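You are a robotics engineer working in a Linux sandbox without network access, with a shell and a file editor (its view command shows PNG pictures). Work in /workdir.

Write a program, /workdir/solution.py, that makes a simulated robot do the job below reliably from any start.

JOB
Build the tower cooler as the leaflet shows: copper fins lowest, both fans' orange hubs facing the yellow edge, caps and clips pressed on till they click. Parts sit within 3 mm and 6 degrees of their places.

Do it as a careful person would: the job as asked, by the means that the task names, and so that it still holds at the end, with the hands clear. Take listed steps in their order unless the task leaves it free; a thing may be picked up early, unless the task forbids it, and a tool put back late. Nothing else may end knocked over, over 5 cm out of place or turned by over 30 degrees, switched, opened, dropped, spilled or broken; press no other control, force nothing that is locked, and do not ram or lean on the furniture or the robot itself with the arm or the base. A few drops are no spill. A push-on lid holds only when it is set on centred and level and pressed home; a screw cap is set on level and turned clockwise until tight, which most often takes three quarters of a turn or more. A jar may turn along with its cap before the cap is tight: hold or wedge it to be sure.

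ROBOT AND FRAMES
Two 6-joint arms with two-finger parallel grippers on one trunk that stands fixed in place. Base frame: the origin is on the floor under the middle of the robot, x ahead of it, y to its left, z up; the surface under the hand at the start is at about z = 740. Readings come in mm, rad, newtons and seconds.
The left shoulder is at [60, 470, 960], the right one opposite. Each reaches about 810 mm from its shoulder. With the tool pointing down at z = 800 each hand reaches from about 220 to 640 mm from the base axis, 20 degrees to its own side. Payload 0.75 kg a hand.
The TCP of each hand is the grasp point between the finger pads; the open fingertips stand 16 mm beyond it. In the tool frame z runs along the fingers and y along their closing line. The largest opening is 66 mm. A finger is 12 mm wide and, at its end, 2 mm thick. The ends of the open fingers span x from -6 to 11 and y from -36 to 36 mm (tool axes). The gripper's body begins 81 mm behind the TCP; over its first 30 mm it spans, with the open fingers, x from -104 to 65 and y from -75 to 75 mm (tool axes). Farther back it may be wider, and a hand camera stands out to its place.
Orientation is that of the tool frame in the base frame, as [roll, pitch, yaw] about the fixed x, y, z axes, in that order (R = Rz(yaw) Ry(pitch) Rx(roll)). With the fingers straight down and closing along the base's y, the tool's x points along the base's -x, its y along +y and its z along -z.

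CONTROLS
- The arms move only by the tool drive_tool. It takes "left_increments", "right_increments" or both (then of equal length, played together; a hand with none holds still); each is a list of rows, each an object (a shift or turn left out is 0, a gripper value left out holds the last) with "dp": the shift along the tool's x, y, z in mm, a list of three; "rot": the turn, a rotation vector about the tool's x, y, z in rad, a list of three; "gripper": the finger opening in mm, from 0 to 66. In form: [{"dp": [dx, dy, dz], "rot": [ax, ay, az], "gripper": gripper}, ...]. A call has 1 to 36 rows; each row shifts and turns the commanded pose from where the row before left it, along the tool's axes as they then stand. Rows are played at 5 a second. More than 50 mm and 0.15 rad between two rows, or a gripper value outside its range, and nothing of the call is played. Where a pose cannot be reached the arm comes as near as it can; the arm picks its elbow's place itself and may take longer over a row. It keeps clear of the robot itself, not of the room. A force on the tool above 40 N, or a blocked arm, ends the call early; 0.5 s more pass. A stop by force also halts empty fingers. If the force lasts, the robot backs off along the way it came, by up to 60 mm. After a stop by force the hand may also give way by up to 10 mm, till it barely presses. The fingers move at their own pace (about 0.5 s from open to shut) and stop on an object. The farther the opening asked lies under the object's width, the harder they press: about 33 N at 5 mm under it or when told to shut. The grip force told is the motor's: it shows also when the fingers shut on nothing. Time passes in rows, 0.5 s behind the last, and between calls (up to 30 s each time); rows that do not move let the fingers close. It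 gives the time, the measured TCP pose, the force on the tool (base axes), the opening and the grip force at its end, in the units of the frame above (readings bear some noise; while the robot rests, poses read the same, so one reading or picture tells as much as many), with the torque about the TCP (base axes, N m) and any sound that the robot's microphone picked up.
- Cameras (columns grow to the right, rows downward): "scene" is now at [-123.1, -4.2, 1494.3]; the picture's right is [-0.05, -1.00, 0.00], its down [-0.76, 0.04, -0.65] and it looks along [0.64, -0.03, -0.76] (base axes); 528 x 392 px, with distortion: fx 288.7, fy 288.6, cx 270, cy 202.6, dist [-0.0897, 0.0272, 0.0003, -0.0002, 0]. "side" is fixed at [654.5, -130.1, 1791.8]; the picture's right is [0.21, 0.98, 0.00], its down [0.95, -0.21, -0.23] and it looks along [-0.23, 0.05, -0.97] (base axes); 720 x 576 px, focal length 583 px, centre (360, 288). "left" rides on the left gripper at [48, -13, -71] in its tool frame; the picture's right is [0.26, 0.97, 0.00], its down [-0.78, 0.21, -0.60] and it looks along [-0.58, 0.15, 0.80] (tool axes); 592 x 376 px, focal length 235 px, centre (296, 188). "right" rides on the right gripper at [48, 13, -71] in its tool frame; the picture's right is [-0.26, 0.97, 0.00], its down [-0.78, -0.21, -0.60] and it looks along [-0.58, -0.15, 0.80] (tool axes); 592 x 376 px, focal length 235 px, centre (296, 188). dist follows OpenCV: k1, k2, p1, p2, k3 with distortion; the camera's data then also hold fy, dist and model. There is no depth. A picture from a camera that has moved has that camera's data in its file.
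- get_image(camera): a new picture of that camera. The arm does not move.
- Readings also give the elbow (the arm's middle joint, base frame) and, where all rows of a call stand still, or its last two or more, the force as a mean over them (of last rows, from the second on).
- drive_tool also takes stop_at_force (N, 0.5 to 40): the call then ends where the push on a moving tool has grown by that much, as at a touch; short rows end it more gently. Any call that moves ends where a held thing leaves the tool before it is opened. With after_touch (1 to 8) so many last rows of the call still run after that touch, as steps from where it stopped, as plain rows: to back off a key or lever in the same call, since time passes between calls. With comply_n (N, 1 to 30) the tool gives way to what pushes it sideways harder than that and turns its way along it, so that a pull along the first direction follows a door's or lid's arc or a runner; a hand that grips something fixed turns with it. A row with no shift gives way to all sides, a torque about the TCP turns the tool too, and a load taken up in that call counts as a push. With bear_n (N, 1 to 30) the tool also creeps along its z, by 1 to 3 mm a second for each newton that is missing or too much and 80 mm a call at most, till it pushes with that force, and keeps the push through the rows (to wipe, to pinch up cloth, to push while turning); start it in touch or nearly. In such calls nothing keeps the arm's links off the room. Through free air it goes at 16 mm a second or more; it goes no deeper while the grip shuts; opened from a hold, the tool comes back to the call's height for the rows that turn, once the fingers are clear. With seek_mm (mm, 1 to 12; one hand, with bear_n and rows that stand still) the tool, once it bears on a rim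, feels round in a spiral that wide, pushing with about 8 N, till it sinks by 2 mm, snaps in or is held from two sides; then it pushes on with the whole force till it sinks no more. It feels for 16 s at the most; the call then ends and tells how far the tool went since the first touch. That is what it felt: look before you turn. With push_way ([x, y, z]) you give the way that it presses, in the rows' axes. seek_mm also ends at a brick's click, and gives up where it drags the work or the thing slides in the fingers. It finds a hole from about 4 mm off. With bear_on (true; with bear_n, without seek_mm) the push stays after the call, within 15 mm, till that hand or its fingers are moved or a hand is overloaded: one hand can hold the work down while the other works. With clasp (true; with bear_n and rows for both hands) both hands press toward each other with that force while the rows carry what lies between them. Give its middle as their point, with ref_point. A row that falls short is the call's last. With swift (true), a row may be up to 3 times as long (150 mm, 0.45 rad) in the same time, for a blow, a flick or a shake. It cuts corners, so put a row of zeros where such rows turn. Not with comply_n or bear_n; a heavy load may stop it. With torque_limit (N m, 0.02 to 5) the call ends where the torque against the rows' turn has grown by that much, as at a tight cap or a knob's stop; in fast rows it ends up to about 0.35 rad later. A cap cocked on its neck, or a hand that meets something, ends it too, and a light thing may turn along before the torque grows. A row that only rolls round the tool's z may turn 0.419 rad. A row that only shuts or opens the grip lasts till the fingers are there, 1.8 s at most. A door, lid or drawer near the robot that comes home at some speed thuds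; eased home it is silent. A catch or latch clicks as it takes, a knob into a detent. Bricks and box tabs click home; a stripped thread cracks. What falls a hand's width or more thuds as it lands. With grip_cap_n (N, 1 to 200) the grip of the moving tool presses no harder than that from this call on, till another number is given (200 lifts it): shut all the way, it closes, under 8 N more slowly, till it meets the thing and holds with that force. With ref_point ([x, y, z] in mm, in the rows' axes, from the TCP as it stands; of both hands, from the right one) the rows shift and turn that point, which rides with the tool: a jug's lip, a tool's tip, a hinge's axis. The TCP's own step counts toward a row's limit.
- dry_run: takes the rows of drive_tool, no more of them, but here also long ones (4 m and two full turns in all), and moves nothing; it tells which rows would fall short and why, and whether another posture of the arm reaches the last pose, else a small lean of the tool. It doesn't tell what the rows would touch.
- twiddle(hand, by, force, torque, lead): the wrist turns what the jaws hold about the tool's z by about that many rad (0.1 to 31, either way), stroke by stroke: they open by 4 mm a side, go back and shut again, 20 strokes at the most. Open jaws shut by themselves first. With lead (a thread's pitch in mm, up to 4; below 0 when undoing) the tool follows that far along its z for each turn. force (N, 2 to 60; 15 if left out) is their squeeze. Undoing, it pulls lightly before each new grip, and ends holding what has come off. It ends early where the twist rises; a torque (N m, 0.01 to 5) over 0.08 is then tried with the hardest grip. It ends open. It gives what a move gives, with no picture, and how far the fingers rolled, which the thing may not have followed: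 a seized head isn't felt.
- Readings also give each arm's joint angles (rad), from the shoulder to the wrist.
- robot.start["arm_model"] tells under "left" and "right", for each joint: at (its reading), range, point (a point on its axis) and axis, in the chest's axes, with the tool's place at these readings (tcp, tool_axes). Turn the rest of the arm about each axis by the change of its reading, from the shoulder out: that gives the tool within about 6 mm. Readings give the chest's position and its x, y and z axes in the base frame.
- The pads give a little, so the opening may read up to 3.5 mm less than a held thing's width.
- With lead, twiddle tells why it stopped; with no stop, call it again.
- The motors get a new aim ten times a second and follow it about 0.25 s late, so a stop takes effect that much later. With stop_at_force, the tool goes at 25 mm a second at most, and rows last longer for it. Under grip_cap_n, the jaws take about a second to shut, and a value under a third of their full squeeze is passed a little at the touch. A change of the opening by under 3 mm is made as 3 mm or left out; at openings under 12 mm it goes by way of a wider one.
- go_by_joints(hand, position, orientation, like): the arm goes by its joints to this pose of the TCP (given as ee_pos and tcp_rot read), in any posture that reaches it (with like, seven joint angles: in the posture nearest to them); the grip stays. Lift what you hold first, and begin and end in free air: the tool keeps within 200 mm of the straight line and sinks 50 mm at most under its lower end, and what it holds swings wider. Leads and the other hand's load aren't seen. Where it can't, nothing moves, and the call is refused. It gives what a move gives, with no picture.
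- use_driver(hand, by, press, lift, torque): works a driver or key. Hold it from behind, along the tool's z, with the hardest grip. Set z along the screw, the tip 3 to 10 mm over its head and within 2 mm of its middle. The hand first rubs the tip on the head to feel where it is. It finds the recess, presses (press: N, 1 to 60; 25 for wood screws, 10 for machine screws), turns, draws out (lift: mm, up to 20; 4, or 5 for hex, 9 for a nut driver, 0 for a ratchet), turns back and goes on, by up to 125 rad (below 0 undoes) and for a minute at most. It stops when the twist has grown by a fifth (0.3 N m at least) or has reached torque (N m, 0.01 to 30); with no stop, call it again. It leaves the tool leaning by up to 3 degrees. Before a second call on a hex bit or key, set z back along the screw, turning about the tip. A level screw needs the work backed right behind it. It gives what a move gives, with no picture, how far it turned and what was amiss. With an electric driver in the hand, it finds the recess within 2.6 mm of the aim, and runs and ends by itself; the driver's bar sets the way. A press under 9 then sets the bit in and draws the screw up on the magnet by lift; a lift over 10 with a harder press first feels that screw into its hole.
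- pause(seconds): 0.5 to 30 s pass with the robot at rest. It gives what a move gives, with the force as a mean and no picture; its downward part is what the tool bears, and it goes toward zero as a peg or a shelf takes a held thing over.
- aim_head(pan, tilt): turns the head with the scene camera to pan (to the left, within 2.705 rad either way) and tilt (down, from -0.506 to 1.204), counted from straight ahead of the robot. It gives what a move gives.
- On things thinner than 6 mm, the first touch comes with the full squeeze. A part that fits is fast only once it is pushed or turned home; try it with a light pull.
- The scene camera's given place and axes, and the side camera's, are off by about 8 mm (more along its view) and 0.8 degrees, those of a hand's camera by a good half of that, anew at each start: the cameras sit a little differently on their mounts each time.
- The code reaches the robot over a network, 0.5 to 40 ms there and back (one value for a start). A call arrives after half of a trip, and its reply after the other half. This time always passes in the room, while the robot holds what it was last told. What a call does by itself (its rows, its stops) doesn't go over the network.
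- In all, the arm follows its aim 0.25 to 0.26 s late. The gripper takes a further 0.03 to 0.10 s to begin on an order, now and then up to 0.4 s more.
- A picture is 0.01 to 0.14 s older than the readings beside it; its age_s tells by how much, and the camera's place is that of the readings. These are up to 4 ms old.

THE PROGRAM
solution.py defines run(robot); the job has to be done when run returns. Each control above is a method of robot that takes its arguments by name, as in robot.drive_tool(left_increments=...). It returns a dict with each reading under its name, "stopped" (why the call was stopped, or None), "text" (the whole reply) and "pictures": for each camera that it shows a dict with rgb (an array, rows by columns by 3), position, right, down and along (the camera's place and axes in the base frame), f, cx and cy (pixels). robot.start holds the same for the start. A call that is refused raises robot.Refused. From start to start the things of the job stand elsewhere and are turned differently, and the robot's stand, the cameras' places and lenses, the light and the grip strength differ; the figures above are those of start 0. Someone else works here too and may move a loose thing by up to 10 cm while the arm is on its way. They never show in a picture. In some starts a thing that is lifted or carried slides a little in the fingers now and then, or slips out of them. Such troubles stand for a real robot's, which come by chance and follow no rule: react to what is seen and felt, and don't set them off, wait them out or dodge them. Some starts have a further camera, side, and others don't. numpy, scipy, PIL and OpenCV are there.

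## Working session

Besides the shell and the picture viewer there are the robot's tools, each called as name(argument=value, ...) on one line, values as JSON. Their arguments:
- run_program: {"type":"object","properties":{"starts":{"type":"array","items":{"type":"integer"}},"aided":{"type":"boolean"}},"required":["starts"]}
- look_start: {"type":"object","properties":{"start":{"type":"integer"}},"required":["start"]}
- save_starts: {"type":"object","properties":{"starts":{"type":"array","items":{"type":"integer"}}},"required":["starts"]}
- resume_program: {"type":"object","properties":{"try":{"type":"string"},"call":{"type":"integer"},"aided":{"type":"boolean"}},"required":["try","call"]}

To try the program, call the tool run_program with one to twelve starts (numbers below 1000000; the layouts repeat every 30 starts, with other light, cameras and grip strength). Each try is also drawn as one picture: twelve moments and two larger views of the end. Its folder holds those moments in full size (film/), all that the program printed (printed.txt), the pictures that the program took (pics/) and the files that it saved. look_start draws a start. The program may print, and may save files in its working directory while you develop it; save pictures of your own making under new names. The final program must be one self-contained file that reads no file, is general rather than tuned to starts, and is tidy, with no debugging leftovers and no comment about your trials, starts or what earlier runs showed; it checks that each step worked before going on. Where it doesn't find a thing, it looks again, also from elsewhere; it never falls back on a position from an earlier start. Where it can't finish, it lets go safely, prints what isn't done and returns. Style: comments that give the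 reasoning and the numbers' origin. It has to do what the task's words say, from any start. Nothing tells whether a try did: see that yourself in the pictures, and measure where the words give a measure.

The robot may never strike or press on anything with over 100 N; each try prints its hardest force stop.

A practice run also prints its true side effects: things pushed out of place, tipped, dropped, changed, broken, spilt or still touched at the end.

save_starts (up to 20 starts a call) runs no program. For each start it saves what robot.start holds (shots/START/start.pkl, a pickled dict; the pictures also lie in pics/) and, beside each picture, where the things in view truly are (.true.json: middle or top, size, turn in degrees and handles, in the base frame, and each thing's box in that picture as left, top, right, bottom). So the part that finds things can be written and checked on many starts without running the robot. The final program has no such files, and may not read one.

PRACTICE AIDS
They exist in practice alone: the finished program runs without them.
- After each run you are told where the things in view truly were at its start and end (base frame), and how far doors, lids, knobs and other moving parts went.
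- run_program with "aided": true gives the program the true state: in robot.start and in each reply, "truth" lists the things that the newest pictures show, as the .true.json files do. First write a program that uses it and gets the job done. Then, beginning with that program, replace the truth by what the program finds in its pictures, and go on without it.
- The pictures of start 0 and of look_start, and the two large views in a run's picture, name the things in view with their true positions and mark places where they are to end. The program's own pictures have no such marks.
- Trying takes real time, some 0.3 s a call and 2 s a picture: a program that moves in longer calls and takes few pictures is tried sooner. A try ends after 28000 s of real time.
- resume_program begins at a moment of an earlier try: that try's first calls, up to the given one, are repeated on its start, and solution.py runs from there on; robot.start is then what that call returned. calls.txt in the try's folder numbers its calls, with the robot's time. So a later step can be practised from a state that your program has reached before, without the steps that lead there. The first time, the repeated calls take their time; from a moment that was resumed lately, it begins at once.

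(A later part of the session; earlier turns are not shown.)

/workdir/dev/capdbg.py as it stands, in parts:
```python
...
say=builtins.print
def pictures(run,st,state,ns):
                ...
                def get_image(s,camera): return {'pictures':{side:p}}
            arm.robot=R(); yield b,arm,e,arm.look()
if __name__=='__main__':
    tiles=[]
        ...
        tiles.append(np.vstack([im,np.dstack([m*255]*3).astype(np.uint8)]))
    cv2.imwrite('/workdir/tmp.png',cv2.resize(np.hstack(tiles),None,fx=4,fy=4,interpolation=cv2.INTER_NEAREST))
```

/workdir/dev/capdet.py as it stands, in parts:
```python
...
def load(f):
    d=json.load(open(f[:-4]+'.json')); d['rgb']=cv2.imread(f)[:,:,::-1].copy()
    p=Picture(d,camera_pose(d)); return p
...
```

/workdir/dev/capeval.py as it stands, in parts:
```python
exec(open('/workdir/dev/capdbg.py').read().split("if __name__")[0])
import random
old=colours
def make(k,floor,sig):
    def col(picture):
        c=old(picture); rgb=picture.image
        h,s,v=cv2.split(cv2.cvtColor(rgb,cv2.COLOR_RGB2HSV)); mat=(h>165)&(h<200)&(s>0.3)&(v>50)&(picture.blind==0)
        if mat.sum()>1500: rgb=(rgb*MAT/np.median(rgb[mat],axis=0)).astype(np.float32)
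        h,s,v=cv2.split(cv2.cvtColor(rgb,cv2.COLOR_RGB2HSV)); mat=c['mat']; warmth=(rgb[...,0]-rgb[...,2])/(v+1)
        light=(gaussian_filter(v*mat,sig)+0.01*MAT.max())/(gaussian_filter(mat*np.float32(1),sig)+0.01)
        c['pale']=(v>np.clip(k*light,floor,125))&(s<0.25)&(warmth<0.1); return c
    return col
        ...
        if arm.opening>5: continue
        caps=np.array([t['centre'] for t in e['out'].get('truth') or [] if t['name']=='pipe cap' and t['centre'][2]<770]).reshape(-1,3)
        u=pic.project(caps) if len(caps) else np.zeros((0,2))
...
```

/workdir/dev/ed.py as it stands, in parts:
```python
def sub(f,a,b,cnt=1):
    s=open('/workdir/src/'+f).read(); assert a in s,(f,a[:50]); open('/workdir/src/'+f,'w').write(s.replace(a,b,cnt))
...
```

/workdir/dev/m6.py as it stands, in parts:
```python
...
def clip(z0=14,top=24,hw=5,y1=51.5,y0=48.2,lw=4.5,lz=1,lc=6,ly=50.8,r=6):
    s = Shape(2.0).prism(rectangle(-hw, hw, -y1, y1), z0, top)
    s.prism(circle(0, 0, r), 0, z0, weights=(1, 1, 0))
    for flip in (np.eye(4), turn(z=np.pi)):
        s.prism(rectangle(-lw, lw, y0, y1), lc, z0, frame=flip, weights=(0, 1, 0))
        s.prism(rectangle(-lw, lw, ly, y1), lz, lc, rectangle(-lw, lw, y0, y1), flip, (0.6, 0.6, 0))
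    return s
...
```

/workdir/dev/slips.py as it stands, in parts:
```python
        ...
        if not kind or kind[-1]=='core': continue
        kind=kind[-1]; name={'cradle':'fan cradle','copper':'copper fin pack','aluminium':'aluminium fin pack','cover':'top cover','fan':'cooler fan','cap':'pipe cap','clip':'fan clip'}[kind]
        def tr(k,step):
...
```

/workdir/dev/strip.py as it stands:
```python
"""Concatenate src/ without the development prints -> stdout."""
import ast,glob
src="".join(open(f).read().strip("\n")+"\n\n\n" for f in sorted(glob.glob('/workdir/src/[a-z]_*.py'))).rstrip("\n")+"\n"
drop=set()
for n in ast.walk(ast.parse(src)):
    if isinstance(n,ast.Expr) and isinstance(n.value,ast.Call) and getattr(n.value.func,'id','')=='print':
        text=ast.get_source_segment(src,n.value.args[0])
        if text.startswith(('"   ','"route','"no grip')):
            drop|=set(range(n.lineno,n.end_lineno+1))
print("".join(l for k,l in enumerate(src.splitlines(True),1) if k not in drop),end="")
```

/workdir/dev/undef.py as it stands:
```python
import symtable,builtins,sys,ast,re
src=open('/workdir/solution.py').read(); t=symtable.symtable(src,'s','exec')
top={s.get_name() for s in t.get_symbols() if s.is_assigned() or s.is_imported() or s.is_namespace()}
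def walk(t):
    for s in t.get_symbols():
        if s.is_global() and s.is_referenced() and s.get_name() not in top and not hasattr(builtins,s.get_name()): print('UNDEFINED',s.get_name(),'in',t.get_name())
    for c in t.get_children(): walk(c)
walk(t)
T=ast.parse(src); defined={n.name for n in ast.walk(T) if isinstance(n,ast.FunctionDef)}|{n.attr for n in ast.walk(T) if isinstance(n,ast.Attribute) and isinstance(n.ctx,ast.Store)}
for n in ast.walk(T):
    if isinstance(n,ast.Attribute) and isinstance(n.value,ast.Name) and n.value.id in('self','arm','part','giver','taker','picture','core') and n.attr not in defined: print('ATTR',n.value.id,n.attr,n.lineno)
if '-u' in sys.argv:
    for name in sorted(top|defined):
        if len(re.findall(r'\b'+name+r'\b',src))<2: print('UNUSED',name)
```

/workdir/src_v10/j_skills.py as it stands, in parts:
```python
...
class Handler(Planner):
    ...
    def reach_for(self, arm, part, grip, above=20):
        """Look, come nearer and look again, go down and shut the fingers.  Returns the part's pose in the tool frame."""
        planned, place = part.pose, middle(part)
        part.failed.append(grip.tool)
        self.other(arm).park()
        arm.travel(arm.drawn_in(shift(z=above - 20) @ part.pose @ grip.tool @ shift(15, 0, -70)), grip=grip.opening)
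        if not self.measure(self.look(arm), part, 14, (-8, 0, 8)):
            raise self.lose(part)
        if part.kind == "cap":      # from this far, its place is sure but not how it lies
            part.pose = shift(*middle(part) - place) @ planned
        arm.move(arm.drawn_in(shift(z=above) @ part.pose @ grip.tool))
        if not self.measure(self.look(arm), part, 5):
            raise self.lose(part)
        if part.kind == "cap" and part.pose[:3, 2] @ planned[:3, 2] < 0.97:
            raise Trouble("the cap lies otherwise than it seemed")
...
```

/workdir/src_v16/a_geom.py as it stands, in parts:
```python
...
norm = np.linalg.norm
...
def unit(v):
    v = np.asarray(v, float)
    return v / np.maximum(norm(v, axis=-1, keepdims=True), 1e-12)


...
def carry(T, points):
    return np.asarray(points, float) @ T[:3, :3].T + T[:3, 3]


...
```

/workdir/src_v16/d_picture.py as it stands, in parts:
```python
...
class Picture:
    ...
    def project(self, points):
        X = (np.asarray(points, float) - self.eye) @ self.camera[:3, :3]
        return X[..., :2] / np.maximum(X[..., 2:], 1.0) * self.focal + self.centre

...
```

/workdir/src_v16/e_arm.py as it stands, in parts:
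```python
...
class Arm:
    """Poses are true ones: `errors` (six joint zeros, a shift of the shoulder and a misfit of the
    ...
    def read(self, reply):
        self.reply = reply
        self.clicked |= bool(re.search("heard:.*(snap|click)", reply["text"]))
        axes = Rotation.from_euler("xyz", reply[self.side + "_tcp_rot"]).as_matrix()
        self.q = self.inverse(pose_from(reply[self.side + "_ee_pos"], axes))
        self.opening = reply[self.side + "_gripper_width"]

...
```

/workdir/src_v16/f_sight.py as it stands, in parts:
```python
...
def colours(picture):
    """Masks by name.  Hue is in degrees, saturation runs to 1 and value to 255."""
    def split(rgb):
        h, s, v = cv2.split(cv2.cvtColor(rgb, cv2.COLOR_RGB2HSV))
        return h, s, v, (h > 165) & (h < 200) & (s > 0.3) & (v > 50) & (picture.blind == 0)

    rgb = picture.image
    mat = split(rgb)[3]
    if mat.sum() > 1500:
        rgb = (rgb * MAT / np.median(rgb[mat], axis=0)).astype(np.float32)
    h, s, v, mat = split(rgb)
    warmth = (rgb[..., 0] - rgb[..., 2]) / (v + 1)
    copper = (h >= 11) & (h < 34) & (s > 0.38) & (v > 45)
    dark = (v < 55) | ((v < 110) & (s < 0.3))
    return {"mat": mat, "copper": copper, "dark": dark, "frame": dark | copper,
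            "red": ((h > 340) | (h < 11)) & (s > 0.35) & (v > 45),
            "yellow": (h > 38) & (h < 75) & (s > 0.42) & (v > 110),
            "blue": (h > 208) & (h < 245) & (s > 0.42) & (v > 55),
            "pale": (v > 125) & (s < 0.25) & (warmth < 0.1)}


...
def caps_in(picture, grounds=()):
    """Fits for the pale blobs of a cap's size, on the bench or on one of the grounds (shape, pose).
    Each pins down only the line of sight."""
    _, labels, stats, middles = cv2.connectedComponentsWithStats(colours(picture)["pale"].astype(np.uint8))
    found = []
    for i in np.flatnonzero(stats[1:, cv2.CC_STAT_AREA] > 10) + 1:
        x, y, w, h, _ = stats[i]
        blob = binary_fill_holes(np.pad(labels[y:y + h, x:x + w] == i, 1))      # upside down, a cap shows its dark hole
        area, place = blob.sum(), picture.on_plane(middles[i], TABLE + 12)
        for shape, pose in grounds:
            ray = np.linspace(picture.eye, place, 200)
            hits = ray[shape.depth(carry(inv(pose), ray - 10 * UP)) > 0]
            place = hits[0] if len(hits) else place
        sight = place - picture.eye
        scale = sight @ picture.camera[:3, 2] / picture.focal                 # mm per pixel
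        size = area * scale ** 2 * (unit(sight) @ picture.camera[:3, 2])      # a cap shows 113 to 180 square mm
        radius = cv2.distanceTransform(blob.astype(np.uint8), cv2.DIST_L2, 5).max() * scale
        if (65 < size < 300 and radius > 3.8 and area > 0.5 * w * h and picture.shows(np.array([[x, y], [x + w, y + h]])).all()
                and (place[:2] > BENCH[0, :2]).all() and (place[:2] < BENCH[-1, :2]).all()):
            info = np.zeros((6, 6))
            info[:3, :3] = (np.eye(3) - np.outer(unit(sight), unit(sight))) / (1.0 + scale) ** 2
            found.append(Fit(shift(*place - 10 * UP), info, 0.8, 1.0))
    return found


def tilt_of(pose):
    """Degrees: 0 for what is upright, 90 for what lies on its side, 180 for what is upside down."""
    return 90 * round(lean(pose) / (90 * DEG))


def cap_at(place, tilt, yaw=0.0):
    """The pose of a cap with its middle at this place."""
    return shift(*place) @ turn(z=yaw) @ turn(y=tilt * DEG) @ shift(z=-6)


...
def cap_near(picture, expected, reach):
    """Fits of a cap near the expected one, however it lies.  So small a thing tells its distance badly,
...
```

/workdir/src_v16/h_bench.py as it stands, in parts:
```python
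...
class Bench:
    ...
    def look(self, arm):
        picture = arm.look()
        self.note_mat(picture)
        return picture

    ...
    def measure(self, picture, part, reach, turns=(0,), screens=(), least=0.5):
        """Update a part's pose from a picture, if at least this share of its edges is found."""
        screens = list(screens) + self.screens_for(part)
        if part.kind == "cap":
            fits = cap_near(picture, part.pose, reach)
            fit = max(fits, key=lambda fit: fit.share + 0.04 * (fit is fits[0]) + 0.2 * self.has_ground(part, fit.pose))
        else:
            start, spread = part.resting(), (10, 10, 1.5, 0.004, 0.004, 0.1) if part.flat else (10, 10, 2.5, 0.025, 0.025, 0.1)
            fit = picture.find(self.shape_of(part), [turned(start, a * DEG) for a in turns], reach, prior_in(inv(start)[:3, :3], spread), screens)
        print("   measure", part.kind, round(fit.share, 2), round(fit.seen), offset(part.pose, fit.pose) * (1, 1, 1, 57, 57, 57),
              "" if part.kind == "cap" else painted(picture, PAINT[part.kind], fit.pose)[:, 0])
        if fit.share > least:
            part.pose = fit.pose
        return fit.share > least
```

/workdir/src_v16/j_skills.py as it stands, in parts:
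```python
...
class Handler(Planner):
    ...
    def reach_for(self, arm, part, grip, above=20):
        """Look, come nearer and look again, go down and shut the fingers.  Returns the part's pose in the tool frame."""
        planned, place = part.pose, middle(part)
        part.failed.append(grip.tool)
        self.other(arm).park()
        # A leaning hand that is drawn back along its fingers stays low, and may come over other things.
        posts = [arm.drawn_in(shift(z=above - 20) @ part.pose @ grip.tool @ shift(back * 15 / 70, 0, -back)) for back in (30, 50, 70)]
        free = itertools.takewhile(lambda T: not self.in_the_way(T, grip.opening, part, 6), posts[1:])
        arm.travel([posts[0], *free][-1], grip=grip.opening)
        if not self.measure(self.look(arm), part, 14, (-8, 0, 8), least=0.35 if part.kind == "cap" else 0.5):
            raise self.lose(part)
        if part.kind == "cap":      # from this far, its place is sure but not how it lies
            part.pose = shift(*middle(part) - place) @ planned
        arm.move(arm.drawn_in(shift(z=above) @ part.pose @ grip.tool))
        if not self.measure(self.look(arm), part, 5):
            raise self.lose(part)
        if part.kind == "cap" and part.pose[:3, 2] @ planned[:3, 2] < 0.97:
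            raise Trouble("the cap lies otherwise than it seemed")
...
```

```bash
cd /workdir && python - <<'E'
exec(open('/workdir/dev/ed.py').read())
sub('f_sight.py','''    _, labels, stats, middles = cv2.connectedComponentsWithStats(colours(picture)["pale"].astype(np.uint8))
    found = []
''','''    masks = colours(picture)
    # In a fan's shadow a cap is not pale, but still a small grey island in the mat.
    _, islands, stats, _ = cv2.connectedComponentsWithStats((~masks["mat"]).astype(np.uint8))
    shaded = (stats[islands, cv2.CC_STAT_AREA] < 700) & masks["grey"]
    _, labels, stats, middles = cv2.connectedComponentsWithStats((masks["pale"] | shaded).astype(np.uint8))
    found = []
''')
sub('f_sight.py','''            "pale": (v > 125) & (s < 0.25) & (warmth < 0.1)}''','''            "grey": (v > 70) & (s < 0.25) & (warmth < 0.1), "pale": (v > 125) & (s < 0.25) & (warmth < 0.1)}''')
s=open('dev/capeval.py').read()
i,j=s.index('def make'),s.index('tot={')
s=s[:i]+'''def without(picture):
    c=old(picture); c['grey']=c['pale']; return c
variants={'old':without,'new':old}
'''+s[j:]
open('dev/capeval.py','w').write(s)
E
(V=1 timeout 500 python dev/capeval.py 80 > /tmp/e80.txt 2>&1 & V=1 timeout 500 python dev/capeval.py 73,70 > /tmp/e73.txt 2>&1; wait); tail -n 2 /tmp/e80.txt /tmp/e73.txt | cut -c1-150; head -n -2 /tmp/e80.txt | head -40 | tr '\n' ';'; head -n -2 /tmp/e73.txt | head -40 | tr '\n' ';'; awk '$1>=590 && $1<=730' runs/080_start418/debug.txt | grep -v "measure core\|heard\|load \|LOAD" | cut -c1-150 | head -64
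```

```text
==> /tmp/e80.txt <==
old [320 149  26]
new [320 149  26]

==> /tmp/e73.txt <==
old [529 180   7]
new [529 180   7]
 590    stir 5.8 -> 1.5 [-0.17 -0.33] [3.6, 5.1, -0.1] False
 591    push 6 [ 0.13 -0.53 -0.48] [1.8, 3.4, 7.7] 10.8 False
 592    push 9 [ 0.22 -0.23 -1.58] [3.2, 3.2, 10.6] 10.8 True
 594   STEP 11 cap
 596    heights [0.66, 0.66, 0.5] 0
 596    measure cap 0.66 71 [-0.7  -0.06  0.01  0.05 -0.12 -0.  ] 
 598    heights [0.78, 0.78, 0.55] 0
 598    measure cap 0.78 67 [ -1.85   4.67   6.06  54.71  77.39 -54.26] 
 598 Once more, as the cap lies otherwise than it seemed.
 601    heights [0.56, 0.58, 0.62] 0
 601    measure cap 0.56 77 [  5.97   0.73   4.47  -0.09 -89.87  -0.08] 
 603    heights [0.69, 0.7, 0.62] 0
 603    measure cap 0.69 90 [-0.05  5.55  4.34 93.1  -0.64  0.08] 
 603 Once more, as the cap lies otherwise than it seemed.
 606    heights [0.67, 0.68, 0.64] 0
 606    measure cap 0.67 91 [-0.03  0.36 -0.36  3.45  0.2  -0.02] 
 608    heights [0.64, 0.62, 0.59] 0
 608    measure cap 0.64 90 [-0.09  0.06  0.15 -0.54 -0.23  0.  ] 
 612    pick cap right pitch 0 skew 0 miss [1.4  0.1  0.38] width 10.8 12.3 22.0
 618    put miss [ 0.48 -0.97  0.94]
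 622    heights [0.82, 0.82, 0.53] 0
 622    measure cap 0.82 86 [ -0.11  -5.73   7.24 -89.74  -0.08   0.09] 
 624    measure fan 0.88 311 [-1.02  0.37 -0.35 -0.03  0.04  0.39] [0.64 0.83]
 626    measure fan 0.86 186 [ 0.28  0.27 -0.3   0.2  -0.03 -0.13] [1.   0.76]
 630    pick fan right pitch 0 skew 0 miss [-0.29 -0.39 -0.15] width 24.2 25 22.1
 636    put miss [-2.91 -0.08 -0.71]
 640    measure fan 0.89 186 [ 1.18  0.27 -1.17  0.44 -0.8   0.09] [1.   0.72]
 642    heights [0.47, 0.47, 0.37] 0
 642    measure cap 0.47 77 [  6.05   0.68   8.18  -0.13 -89.34  -0.16] 
 644    heights [0.32, 0.39, 0.34] 0
 644    measure cap 0.39 64 [ 0.22 -0.52 -2.55  1.09  0.04  0.  ] 
 644 Once more, as the cap is not where it was.
 651    examine cap [ 341.62 -170.85  747.47] 0 [[(0.8, True), (0.8, False)], [(0.8, True)], [(0.8, True)]] 0.0
 653    heights [0.44, 0.45, 0.4] 0
 653    measure cap 0.44 89 [   0.01    0.51    9.28 -173.58    0.02    0.24] 
 655    heights [0.45, 0.44, 0.4] 0
 655    measure cap 0.45 90 [  -0.01   -2.2    13.03 -174.96    0.01    0.21] 
 655 Once more, as the cap is not where it was.
 662    examine cap [ 341.57 -170.98  747.35] 0 [[(0.8, True), (0.8, False)], [(0.8, True)], [(0.8, True)]] 0.0
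 664    heights [0.42, 0.44, 0.4] 0
 664    measure cap 0.42 89 [   0.      0.64    9.42 -175.07    0.02    0.15] 
 666    heights [0.48, 0.5, 0.47] 0
 666    measure cap 0.48 76 [  5.98   1.08   7.44  -0.03 -89.48  -0.05] 
 666 Once more, as the cap is not where it was.
 673    examine cap [ 341.68 -170.99  747.39] 0 [[(0.8, True), (0.8, False)], [(0.8, True)], [(0.8, True)]] 0.0
 673    push along cap [ 0.08 -0.15 40.   -0.    0.    0.  ]
 679 Once more, as the cap had to be pushed free.
 686    examine cap [ 366.46 -168.38  746.95] 0 [[(0.8, True), (0.8, False)], [(0.8, True)], [(0.8, True)]] 0.0
 688    heights [0.5, 0.5, 0.59] 0
 688    measure cap 0.5 77 [-0.18 -2.58  0.05 -0.1   0.02  0.01] 
 690    heights [0.53, 0.54, 0.39] 0
 690    measure cap 0.53 64 [   6.2     1.68    5.98 -125.46    2.41  125.58] 
 690 Once more, as the cap lies otherwise than it seemed.
 691 Once more, as the right arm cannot reach a pose.
 691 Once more, as the right arm cannot reach a pose.
 691    push along cap [  0.03 -18.66  35.38  -0.     0.    -0.  ]
 697 Once more, as the cap had to be pushed free.
 704    examine cap [ 341.44 -144.69  746.07] 0 [[(0.8, True), (0.8, False)], [(0.8, True)], [(0.8, True)]] 0.0
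 706    heights [0.62, 0.62, 0.6] 0
 706    measure cap 0.62 77 [  5.98   0.18   6.27  -0.02 -89.52   0.03] 
 708    heights [0.76, 0.76, 0.52] 0
 708    measure cap 0.76 87 [   0.08   -1.5    12.85 -164.43    0.01    0.06] 
 708 Once more, as the cap lies otherwise than it seemed.
 711    measure fan 0.83 186 [-0.63 -0.54  0.03 -0.34  0.75  0.  ] [0.82 0.78]
```

```bash
cd /workdir && grep -n "shaded" src/f_sight.py | cut -c1-160; python dev/capdbg.py | cut -c1-120; cat > dev/capdbg2.py <<'E'
exec(open('/workdir/dev/capdbg.py').read().split("if __name__")[0])
tiles=[]
for b,arm,e,pic in pictures(80,418,594,(596,598,601,603,642,644,653,655,688,690,706,708)):
    t=[t for t in e['out']['truth'] if t['name']=='pipe cap' and t['centre'][2]<770][0]
    u=pic.project(np.array(t['centre'])).round().astype(int)
    im=np.pad(np.clip(pic.image,0,255).astype(np.uint8),((50,50),(50,50),(0,0)))[u[1]:u[1]+100,u[0]:u[0]+100,::-1]
    im=cv2.resize(im,None,fx=2.5,fy=2.5,interpolation=cv2.INTER_CUBIC); cv2.putText(im,'%d t%d'%(e['n'],t['tilt']),(3,15),0,.5,(0,255,255),1); tiles.append(im)
    if e['n'] in(596,642): say(e['n'],t['centre'],t['tilt'],[x['centre'] for x in e['out']['truth'] if x['name']=='cooler fan'])
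cv2.imwrite('/workdir/tmp.png',np.vstack([np.hstack(tiles[:6]),np.hstack(tiles[6:])]))
E
python dev/capdbg2.py | cut -c1-200; sed -n '/^def cap_near/,/^class \|^def [a-bd-z]/p' src/f_sight.py | cut -c1-200 | head -36
```

```text
206:    shaded = (stats[islands, cv2.CC_STAT_AREA] < 700) & masks["grey"]
207:    _, labels, stats, middles = cv2.connectedComponentsWithStats((masks["pale"] | shaded).astype(np.uint8))
634 [297  81] [array([ 497., -221.])] [ 92.85 100.4  113.71] [ 78.57 137.21 143.19]
636 [295  80] [array([ 497., -221.]), array([271.,  89.]), array([302., 128.]), array([ 659., -212.])] [ 87.8   94.03 10
638 [294  80] [array([ 499., -222.]), array([ 660., -210.])] [140.87 148.72 165.22] [ 78.64 114.1  119.19]
640 [337  44] [array([ 498., -221.]), array([ 659., -211.])] [ 96.15 104.03 117.49] [ 73.52 125.27 130.8 ]
642 [247  69] [] [113.51 121.02 136.92] [ 84.45 146.17 151.65]
596 [392.0, -330.0, 746.0] 90 [[531.0, -236.0, 780.0], [439.0, -99.0, 780.0]]
642 [345.0, -170.0, 746.0] 90 [[531.0, -236.0, 780.0], [500.0, -179.0, 780.0]]
def cap_near(picture, expected, reach):
    """Fits of a cap near the expected one, however it lies.  So small a thing tells its distance badly,
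    so there is one for each height that it may rest at: as expected, on the mat, or on a plate 8 mm thick."""
    shape, place, fits = SHAPES["cap"], carry(expected, (0, 0, 6)), []
    yaw = heading(expected, 1) - np.pi / 2
    for tilt, turns in ((0, 1), (180, 1), (90, 12)):
        spread = (8, 8, 8, 0.3 if tilt == 90 else 0.01, 0.01, 0.01)
        for pose in picture.search(shape, [cap_at(place, tilt, yaw + k * np.pi / 6) for k in range(turns)], reach, keep=1 + turns):
            fits.append(picture.fit(shape, pose, spread, (2.5, 1.5, 1.2)))
    fit = max(fits, key=lambda fit: cap_merit(picture, fit) + 0.06 * (fit.pose[:3, 2] @ expected[:3, 2] > 0.8))
    pixel, tilt, yaw = picture.project(carry(fit.pose, (0, 0, 6))), tilt_of(fit.pose), heading(fit.pose, 1) - np.pi / 2
    spread = (0.3, 5, 5, 0.1, 0.01, 0.01) if tilt == 90 else (5, 5, 0.3, 0.01, 0.01, 0.01)
    fits = [picture.fit(shape, cap_at(picture.on_plane(pixel, z), tilt, yaw), spread, (1.5, 1.2)) for z in (place[2], TABLE + 6, TABLE + 14)]
    print("   heights", [round(fit.share, 2) for fit in fits], round(place[2] - TABLE - 6))
    return fits


def hub_vote(picture, pose, screens):
```

View /workdir/tmp.png

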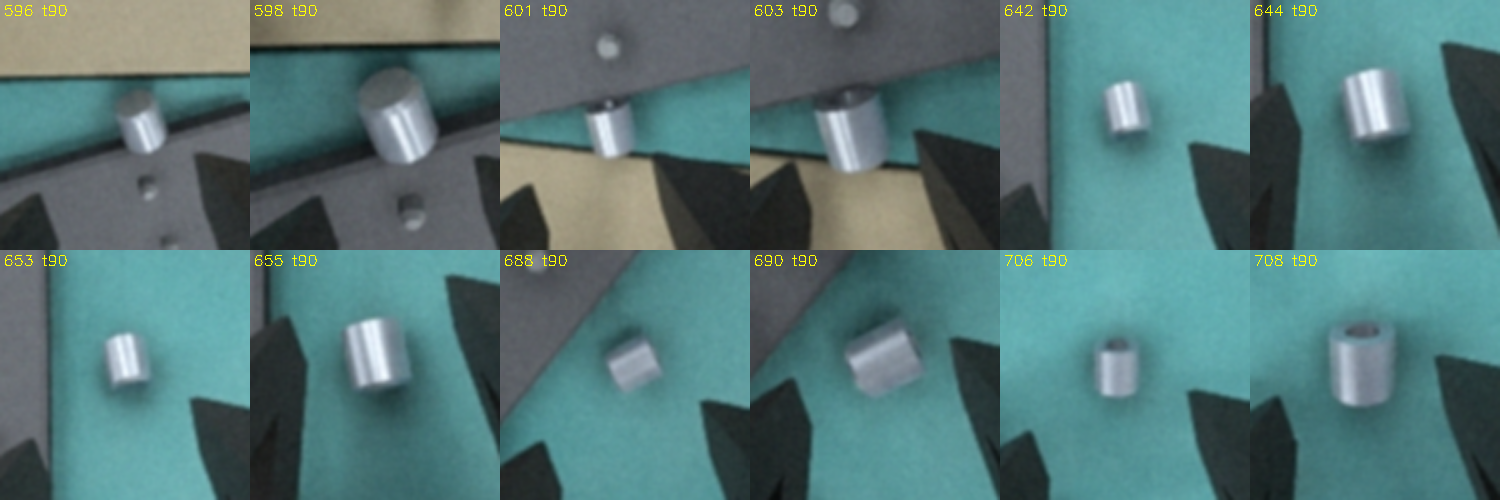

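```bash
cd /workdir && cat dev/ed.py | head -8; sed -n 1,8p dev/capeval.py | cut -c1-120; cat > dev/capset.py <<'E'
"""collect the cap measurements of logged runs with the truth: /tmp/capset.pkl"""
exec(open('/workdir/dev/capdbg.py').read().split("if __name__")[0])
out=[]
for run in map(int,sys.argv[1].split(',')):
  for d in sorted(glob.glob('/workdir/runs/%03d_start*'%run)):
    st=int(d.split('start')[-1]); ns=sorted(int(f.split('_')[-1][:-4]) for f in glob.glob(d+'/state_*.pkl'))
    if not ns or not os.path.exists(d+'/log.pkl'): continue
    meas={int(l.split()[0]):float(l.split()[3]) for l in open(d+'/debug.txt') if ' measure cap ' in l}
    for b,arm,e,pic in pictures(run,st,ns[min(9,len(ns)-1)],set(meas)):
        caps=[t for t in e['out'].get('truth') or [] if t['name']=='pipe cap' and t['centre'][2]<770]
        if not caps: continue
        tip=carry(arm.pose,(0,0,40)); t=min(caps,key=lambda t:norm(np.array(t['centre'])-tip))
        if norm(np.array(t['centre'])-tip)>220: continue
        data=arm.robot.get_image(arm.side)['pictures'][arm.side]
        out.append(dict(run=run,st=st,n=e['n'],share=meas[e['n']],t=t,dist=norm(pic.eye-t['centre']),png=e['out']['pictures'][arm.side],arm={k:v for k,v in arm.__dict__.items() if k not in('robot','reply')}))
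pickle.dump(out,open('/tmp/capset.pkl','wb')); say(len(out))
for tilt in (0,90,180):
    for near in (1,0):
        s=np.array([o['share'] for o in out if abs(o['t']['tilt']-tilt)<30 and (o['dist']<135)==near])
        if len(s): say(tilt,'near' if near else 'far',len(s),np.percentile(s,(1,5,10,25,50)).round(2))
say([(o['st'],o['n'],o['share'],o['t']['tilt']) for o in out if o['share']<0.52 and o['dist']<135])
say(out[0]['t'])
E
python dev/capset.py 65,66,68,69,70,73,80 | cut -c1-900
```

```text
def sub(f,a,b,cnt=1):
    s=open('/workdir/src/'+f).read(); assert a in s,(f,a[:50]); open('/workdir/src/'+f,'w').write(s.replace(a,b,cnt))
def between(f,a,b,new):
    s=open('/workdir/src/'+f).read(); i=s.index(a); j=s.index(b,i) if b else len(s); open('/workdir/src/'+f,'w').write(s[:i]+new+s[j:])
exec(open('/workdir/dev/capdbg.py').read().split("if __name__")[0])
import random
old=colours
def without(picture):
    c=old(picture); c['grey']=c['pale']; return c
variants={'old':without,'new':old}
tot={k:np.zeros(3,int) for k in variants}
for run in map(int,sys.argv[1].split(',')):
973
0 near 493 [0.47 0.69 0.74 0.79 0.82]
0 far 410 [0.54 0.6  0.64 0.73 0.78]
90 near 46 [0.42 0.49 0.62 0.7  0.78]
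90 far 24 [0.42 0.44 0.48 0.6  0.7 ]
[(87, 541, 0.44, 0), (92, 481, 0.47, 0), (103, 99, 0.5, 0), (115, 101, 0.05, 0), (126, 461, 0.06, 0), (164, 519, 0.09, 0), (418, 644, 0.39, 90), (418, 655, 0.45, 90), (418, 666, 0.48, 90), (421, 631, 0.12, 0)]
{'name': 'pipe cap', 'centre': [422.0, -444.0, 754.0], 'size': [12.0, 12.0, 12.0], 'yaw': 42.0, 'tilt': 0, 'foot_top_z': [748.0, 760.0]}
```

```bash
cd /workdir && python - <<'E'
exec(open('/workdir/dev/ed.py').read())
sub('h_bench.py','''            fits = cap_near(picture, part.pose, reach)
''','''            fits, least = cap_near(picture, part.pose, reach), 0.33     # shiny as it is, its outline is faint in places
''')
sub('j_skills.py',''', 14, (-8, 0, 8), least=0.35 if part.kind == "cap" else 0.5):''',''', 14, (-8, 0, 8)):''')
E
cat > dev/capclass.py <<'E'
exec(open('/workdir/dev/capdbg.py').read().split("if __name__")[0])
def print(*a): pass
S=pickle.load(open('/tmp/capset.pkl','rb'))
def pic_of(o):
    arm=Arm.__new__(Arm); arm.__dict__.update(o['arm']); p=dict(o['png']); p['rgb']=cv2.imdecode(np.frombuffer(p['rgb'],np.uint8),1)
    class R:
        def get_image(s,camera): return {'pictures':{arm.side:p}}
    arm.robot=R(); return arm.look()
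if __name__=='__main__':
    res=collections.defaultdict(list)
    for i,o in enumerate(S):
        if o['share']<0.2 or (o['t']['tilt']<30 and i%6): continue
        pic=pic_of(o); t=o['t']; f=cap_near(pic,cap_at(t['centre'],0),5 if o['dist']<135 else 10)[0]
        view=np.degrees(np.arccos(unit(pic.eye-t['centre'])[2]))
        res[90*round(t['tilt']/90),'near' if o['dist']<135 else 'far',tilt_of(f.pose)].append((o['st'],o['n'],int(view)))
    for k in sorted(res): say(k,len(res[k]),res[k] if k[0]!=k[2] else '')
E
time python dev/capclass.py | cut -c1-700;  awk '$1>=708 && $1<=1010' runs/080_start418/debug.txt | grep "cap\|STEP" | grep -v "load \|LOAD" | cut -c1-110 | head -50
```

```text
(0, 'far', 0) 71 
(0, 'near', 0) 74 
(0, 'near', 90) 4 [(93, 452, 24), (153, 589, 33), (326, 531, 22), (401, 485, 49)]
(0, 'near', 180) 1 [(153, 519, 20)]
(90, 'far', 0) 14 [(87, 459, 36), (88, 572, 19), (118, 482, 19), (148, 553, 20), (418, 596, 43), (418, 601, 20), (418, 606, 21), (418, 642, 17), (418, 653, 18), (418, 664, 18), (418, 688, 21), (418, 706, 22), (418, 801, 22), (418, 909, 21)]
(90, 'far', 90) 10 
(90, 'near', 0) 6 [(88, 626, 23), (148, 555, 23), (418, 603, 22), (418, 608, 23), (418, 655, 9), (418, 803, 24)]
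(90, 'near', 90) 40 
 708    measure cap 0.76 87 [   0.08   -1.5    12.85 -164.43    0.01    0.06] 
 708 Once more, as the cap lies otherwise than it seemed.
 801    measure cap 0.67 89 [ 0.02  0.62  0.27  2.   -0.08  0.01] 
 803    measure cap 0.7 89 [-0.02 -0.05 -0.09  0.11 -0.03  0.01] 
 807    pick cap right pitch 0 skew 0 miss [-0.35  0.73  0.39] width 11.0 12 22.0
 817    measure cap 0.67 88 [ 0.01 -2.26 -0.17  1.92  0.05  0.01] 
 909    measure cap 0.56 89 [-0.03  0.27  0.15  1.2  -0.16 -0.01] 
 911    measure cap 0.72 88 [ 0.05 -0.18 -0.09 -0.86 -0.21 -0.01] 
 915    pick cap right pitch 0 skew 0 miss [ 0.48  0.11 -0.15] width 11.0 12 21.7
 926    measure cap 0.72 88 [ 0.03  0.06 -0.12  0.16 -0.3   0.  ] 
 929    measure cap 0.71 77 [ 0.19 -0.03  6.14  0.5   0.6   0.01] 
 931    measure cap 0.64 73 [ 0.11 -0.37 -0.58  0.15  0.43 -0.01] 
 936    pick cap left pitch 40 skew 0 miss [-0.73 -1.09  0.78] width 10.8 12 21.9
 947    measure cap 0.68 76 [-1.73 -1.25 -0.1  -0.09 -0.11 -0.05] 
 950    measure cap 0.67 77 [ 0.51 -0.98 -0.06 -0.07  0.28  0.02] 
 952    measure cap 0.8 77 [ 0.18 -0.11  0.1   0.14  0.17  0.  ] 
 956    pick cap right pitch 0 skew 0 miss [0.55 0.89 0.66] width 11.0 12 21.7
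 972   STEP 12 fan
real	0m39.532s
user	0m38.671s
sys	0m1.011s
```

```bash
cd /workdir && ls && wc -l src/*.py && cat mk.sh
```

```text
__pycache__
dev
exp
mk.sh
pics
prod_v1.py
prod_v2.py
prod_v3.py
runs
sheet_074.png
sheet_075.png
shots
solution.py
src
src_v1
src_v10
src_v11
src_v12
src_v13
src_v14
src_v15
src_v16
src_v16pre
src_v2
src_v3
src_v4
src_v5
src_v6
src_v7
src_v8
src_v9
start0
tmp.png
v
    95 src/a_geom.py
    93 src/b_shape.py
   157 src/c_parts.py
   201 src/d_picture.py
   265 src/e_arm.py
   301 src/f_sight.py
   180 src/g_world.py
   355 src/h_bench.py
   374 src/i_plan.py
   366 src/j_skills.py
   156 src/k_site.py
   252 src/l_fitting.py
   122 src/m_job.py
    11 src/z_run.py
  2928 total
#!/bin/bash
# mk.sh exp/eN.py  -> experiment build ; no arg -> production build (development prints stripped)
cd /workdir; if [ -n "$1" ]; then cat src/[a-z]_*.py exp/logger.py $1 > solution.py; else python dev/strip.py > solution.py; fi; python -m py_compile solution.py
python dev/undef.py
```

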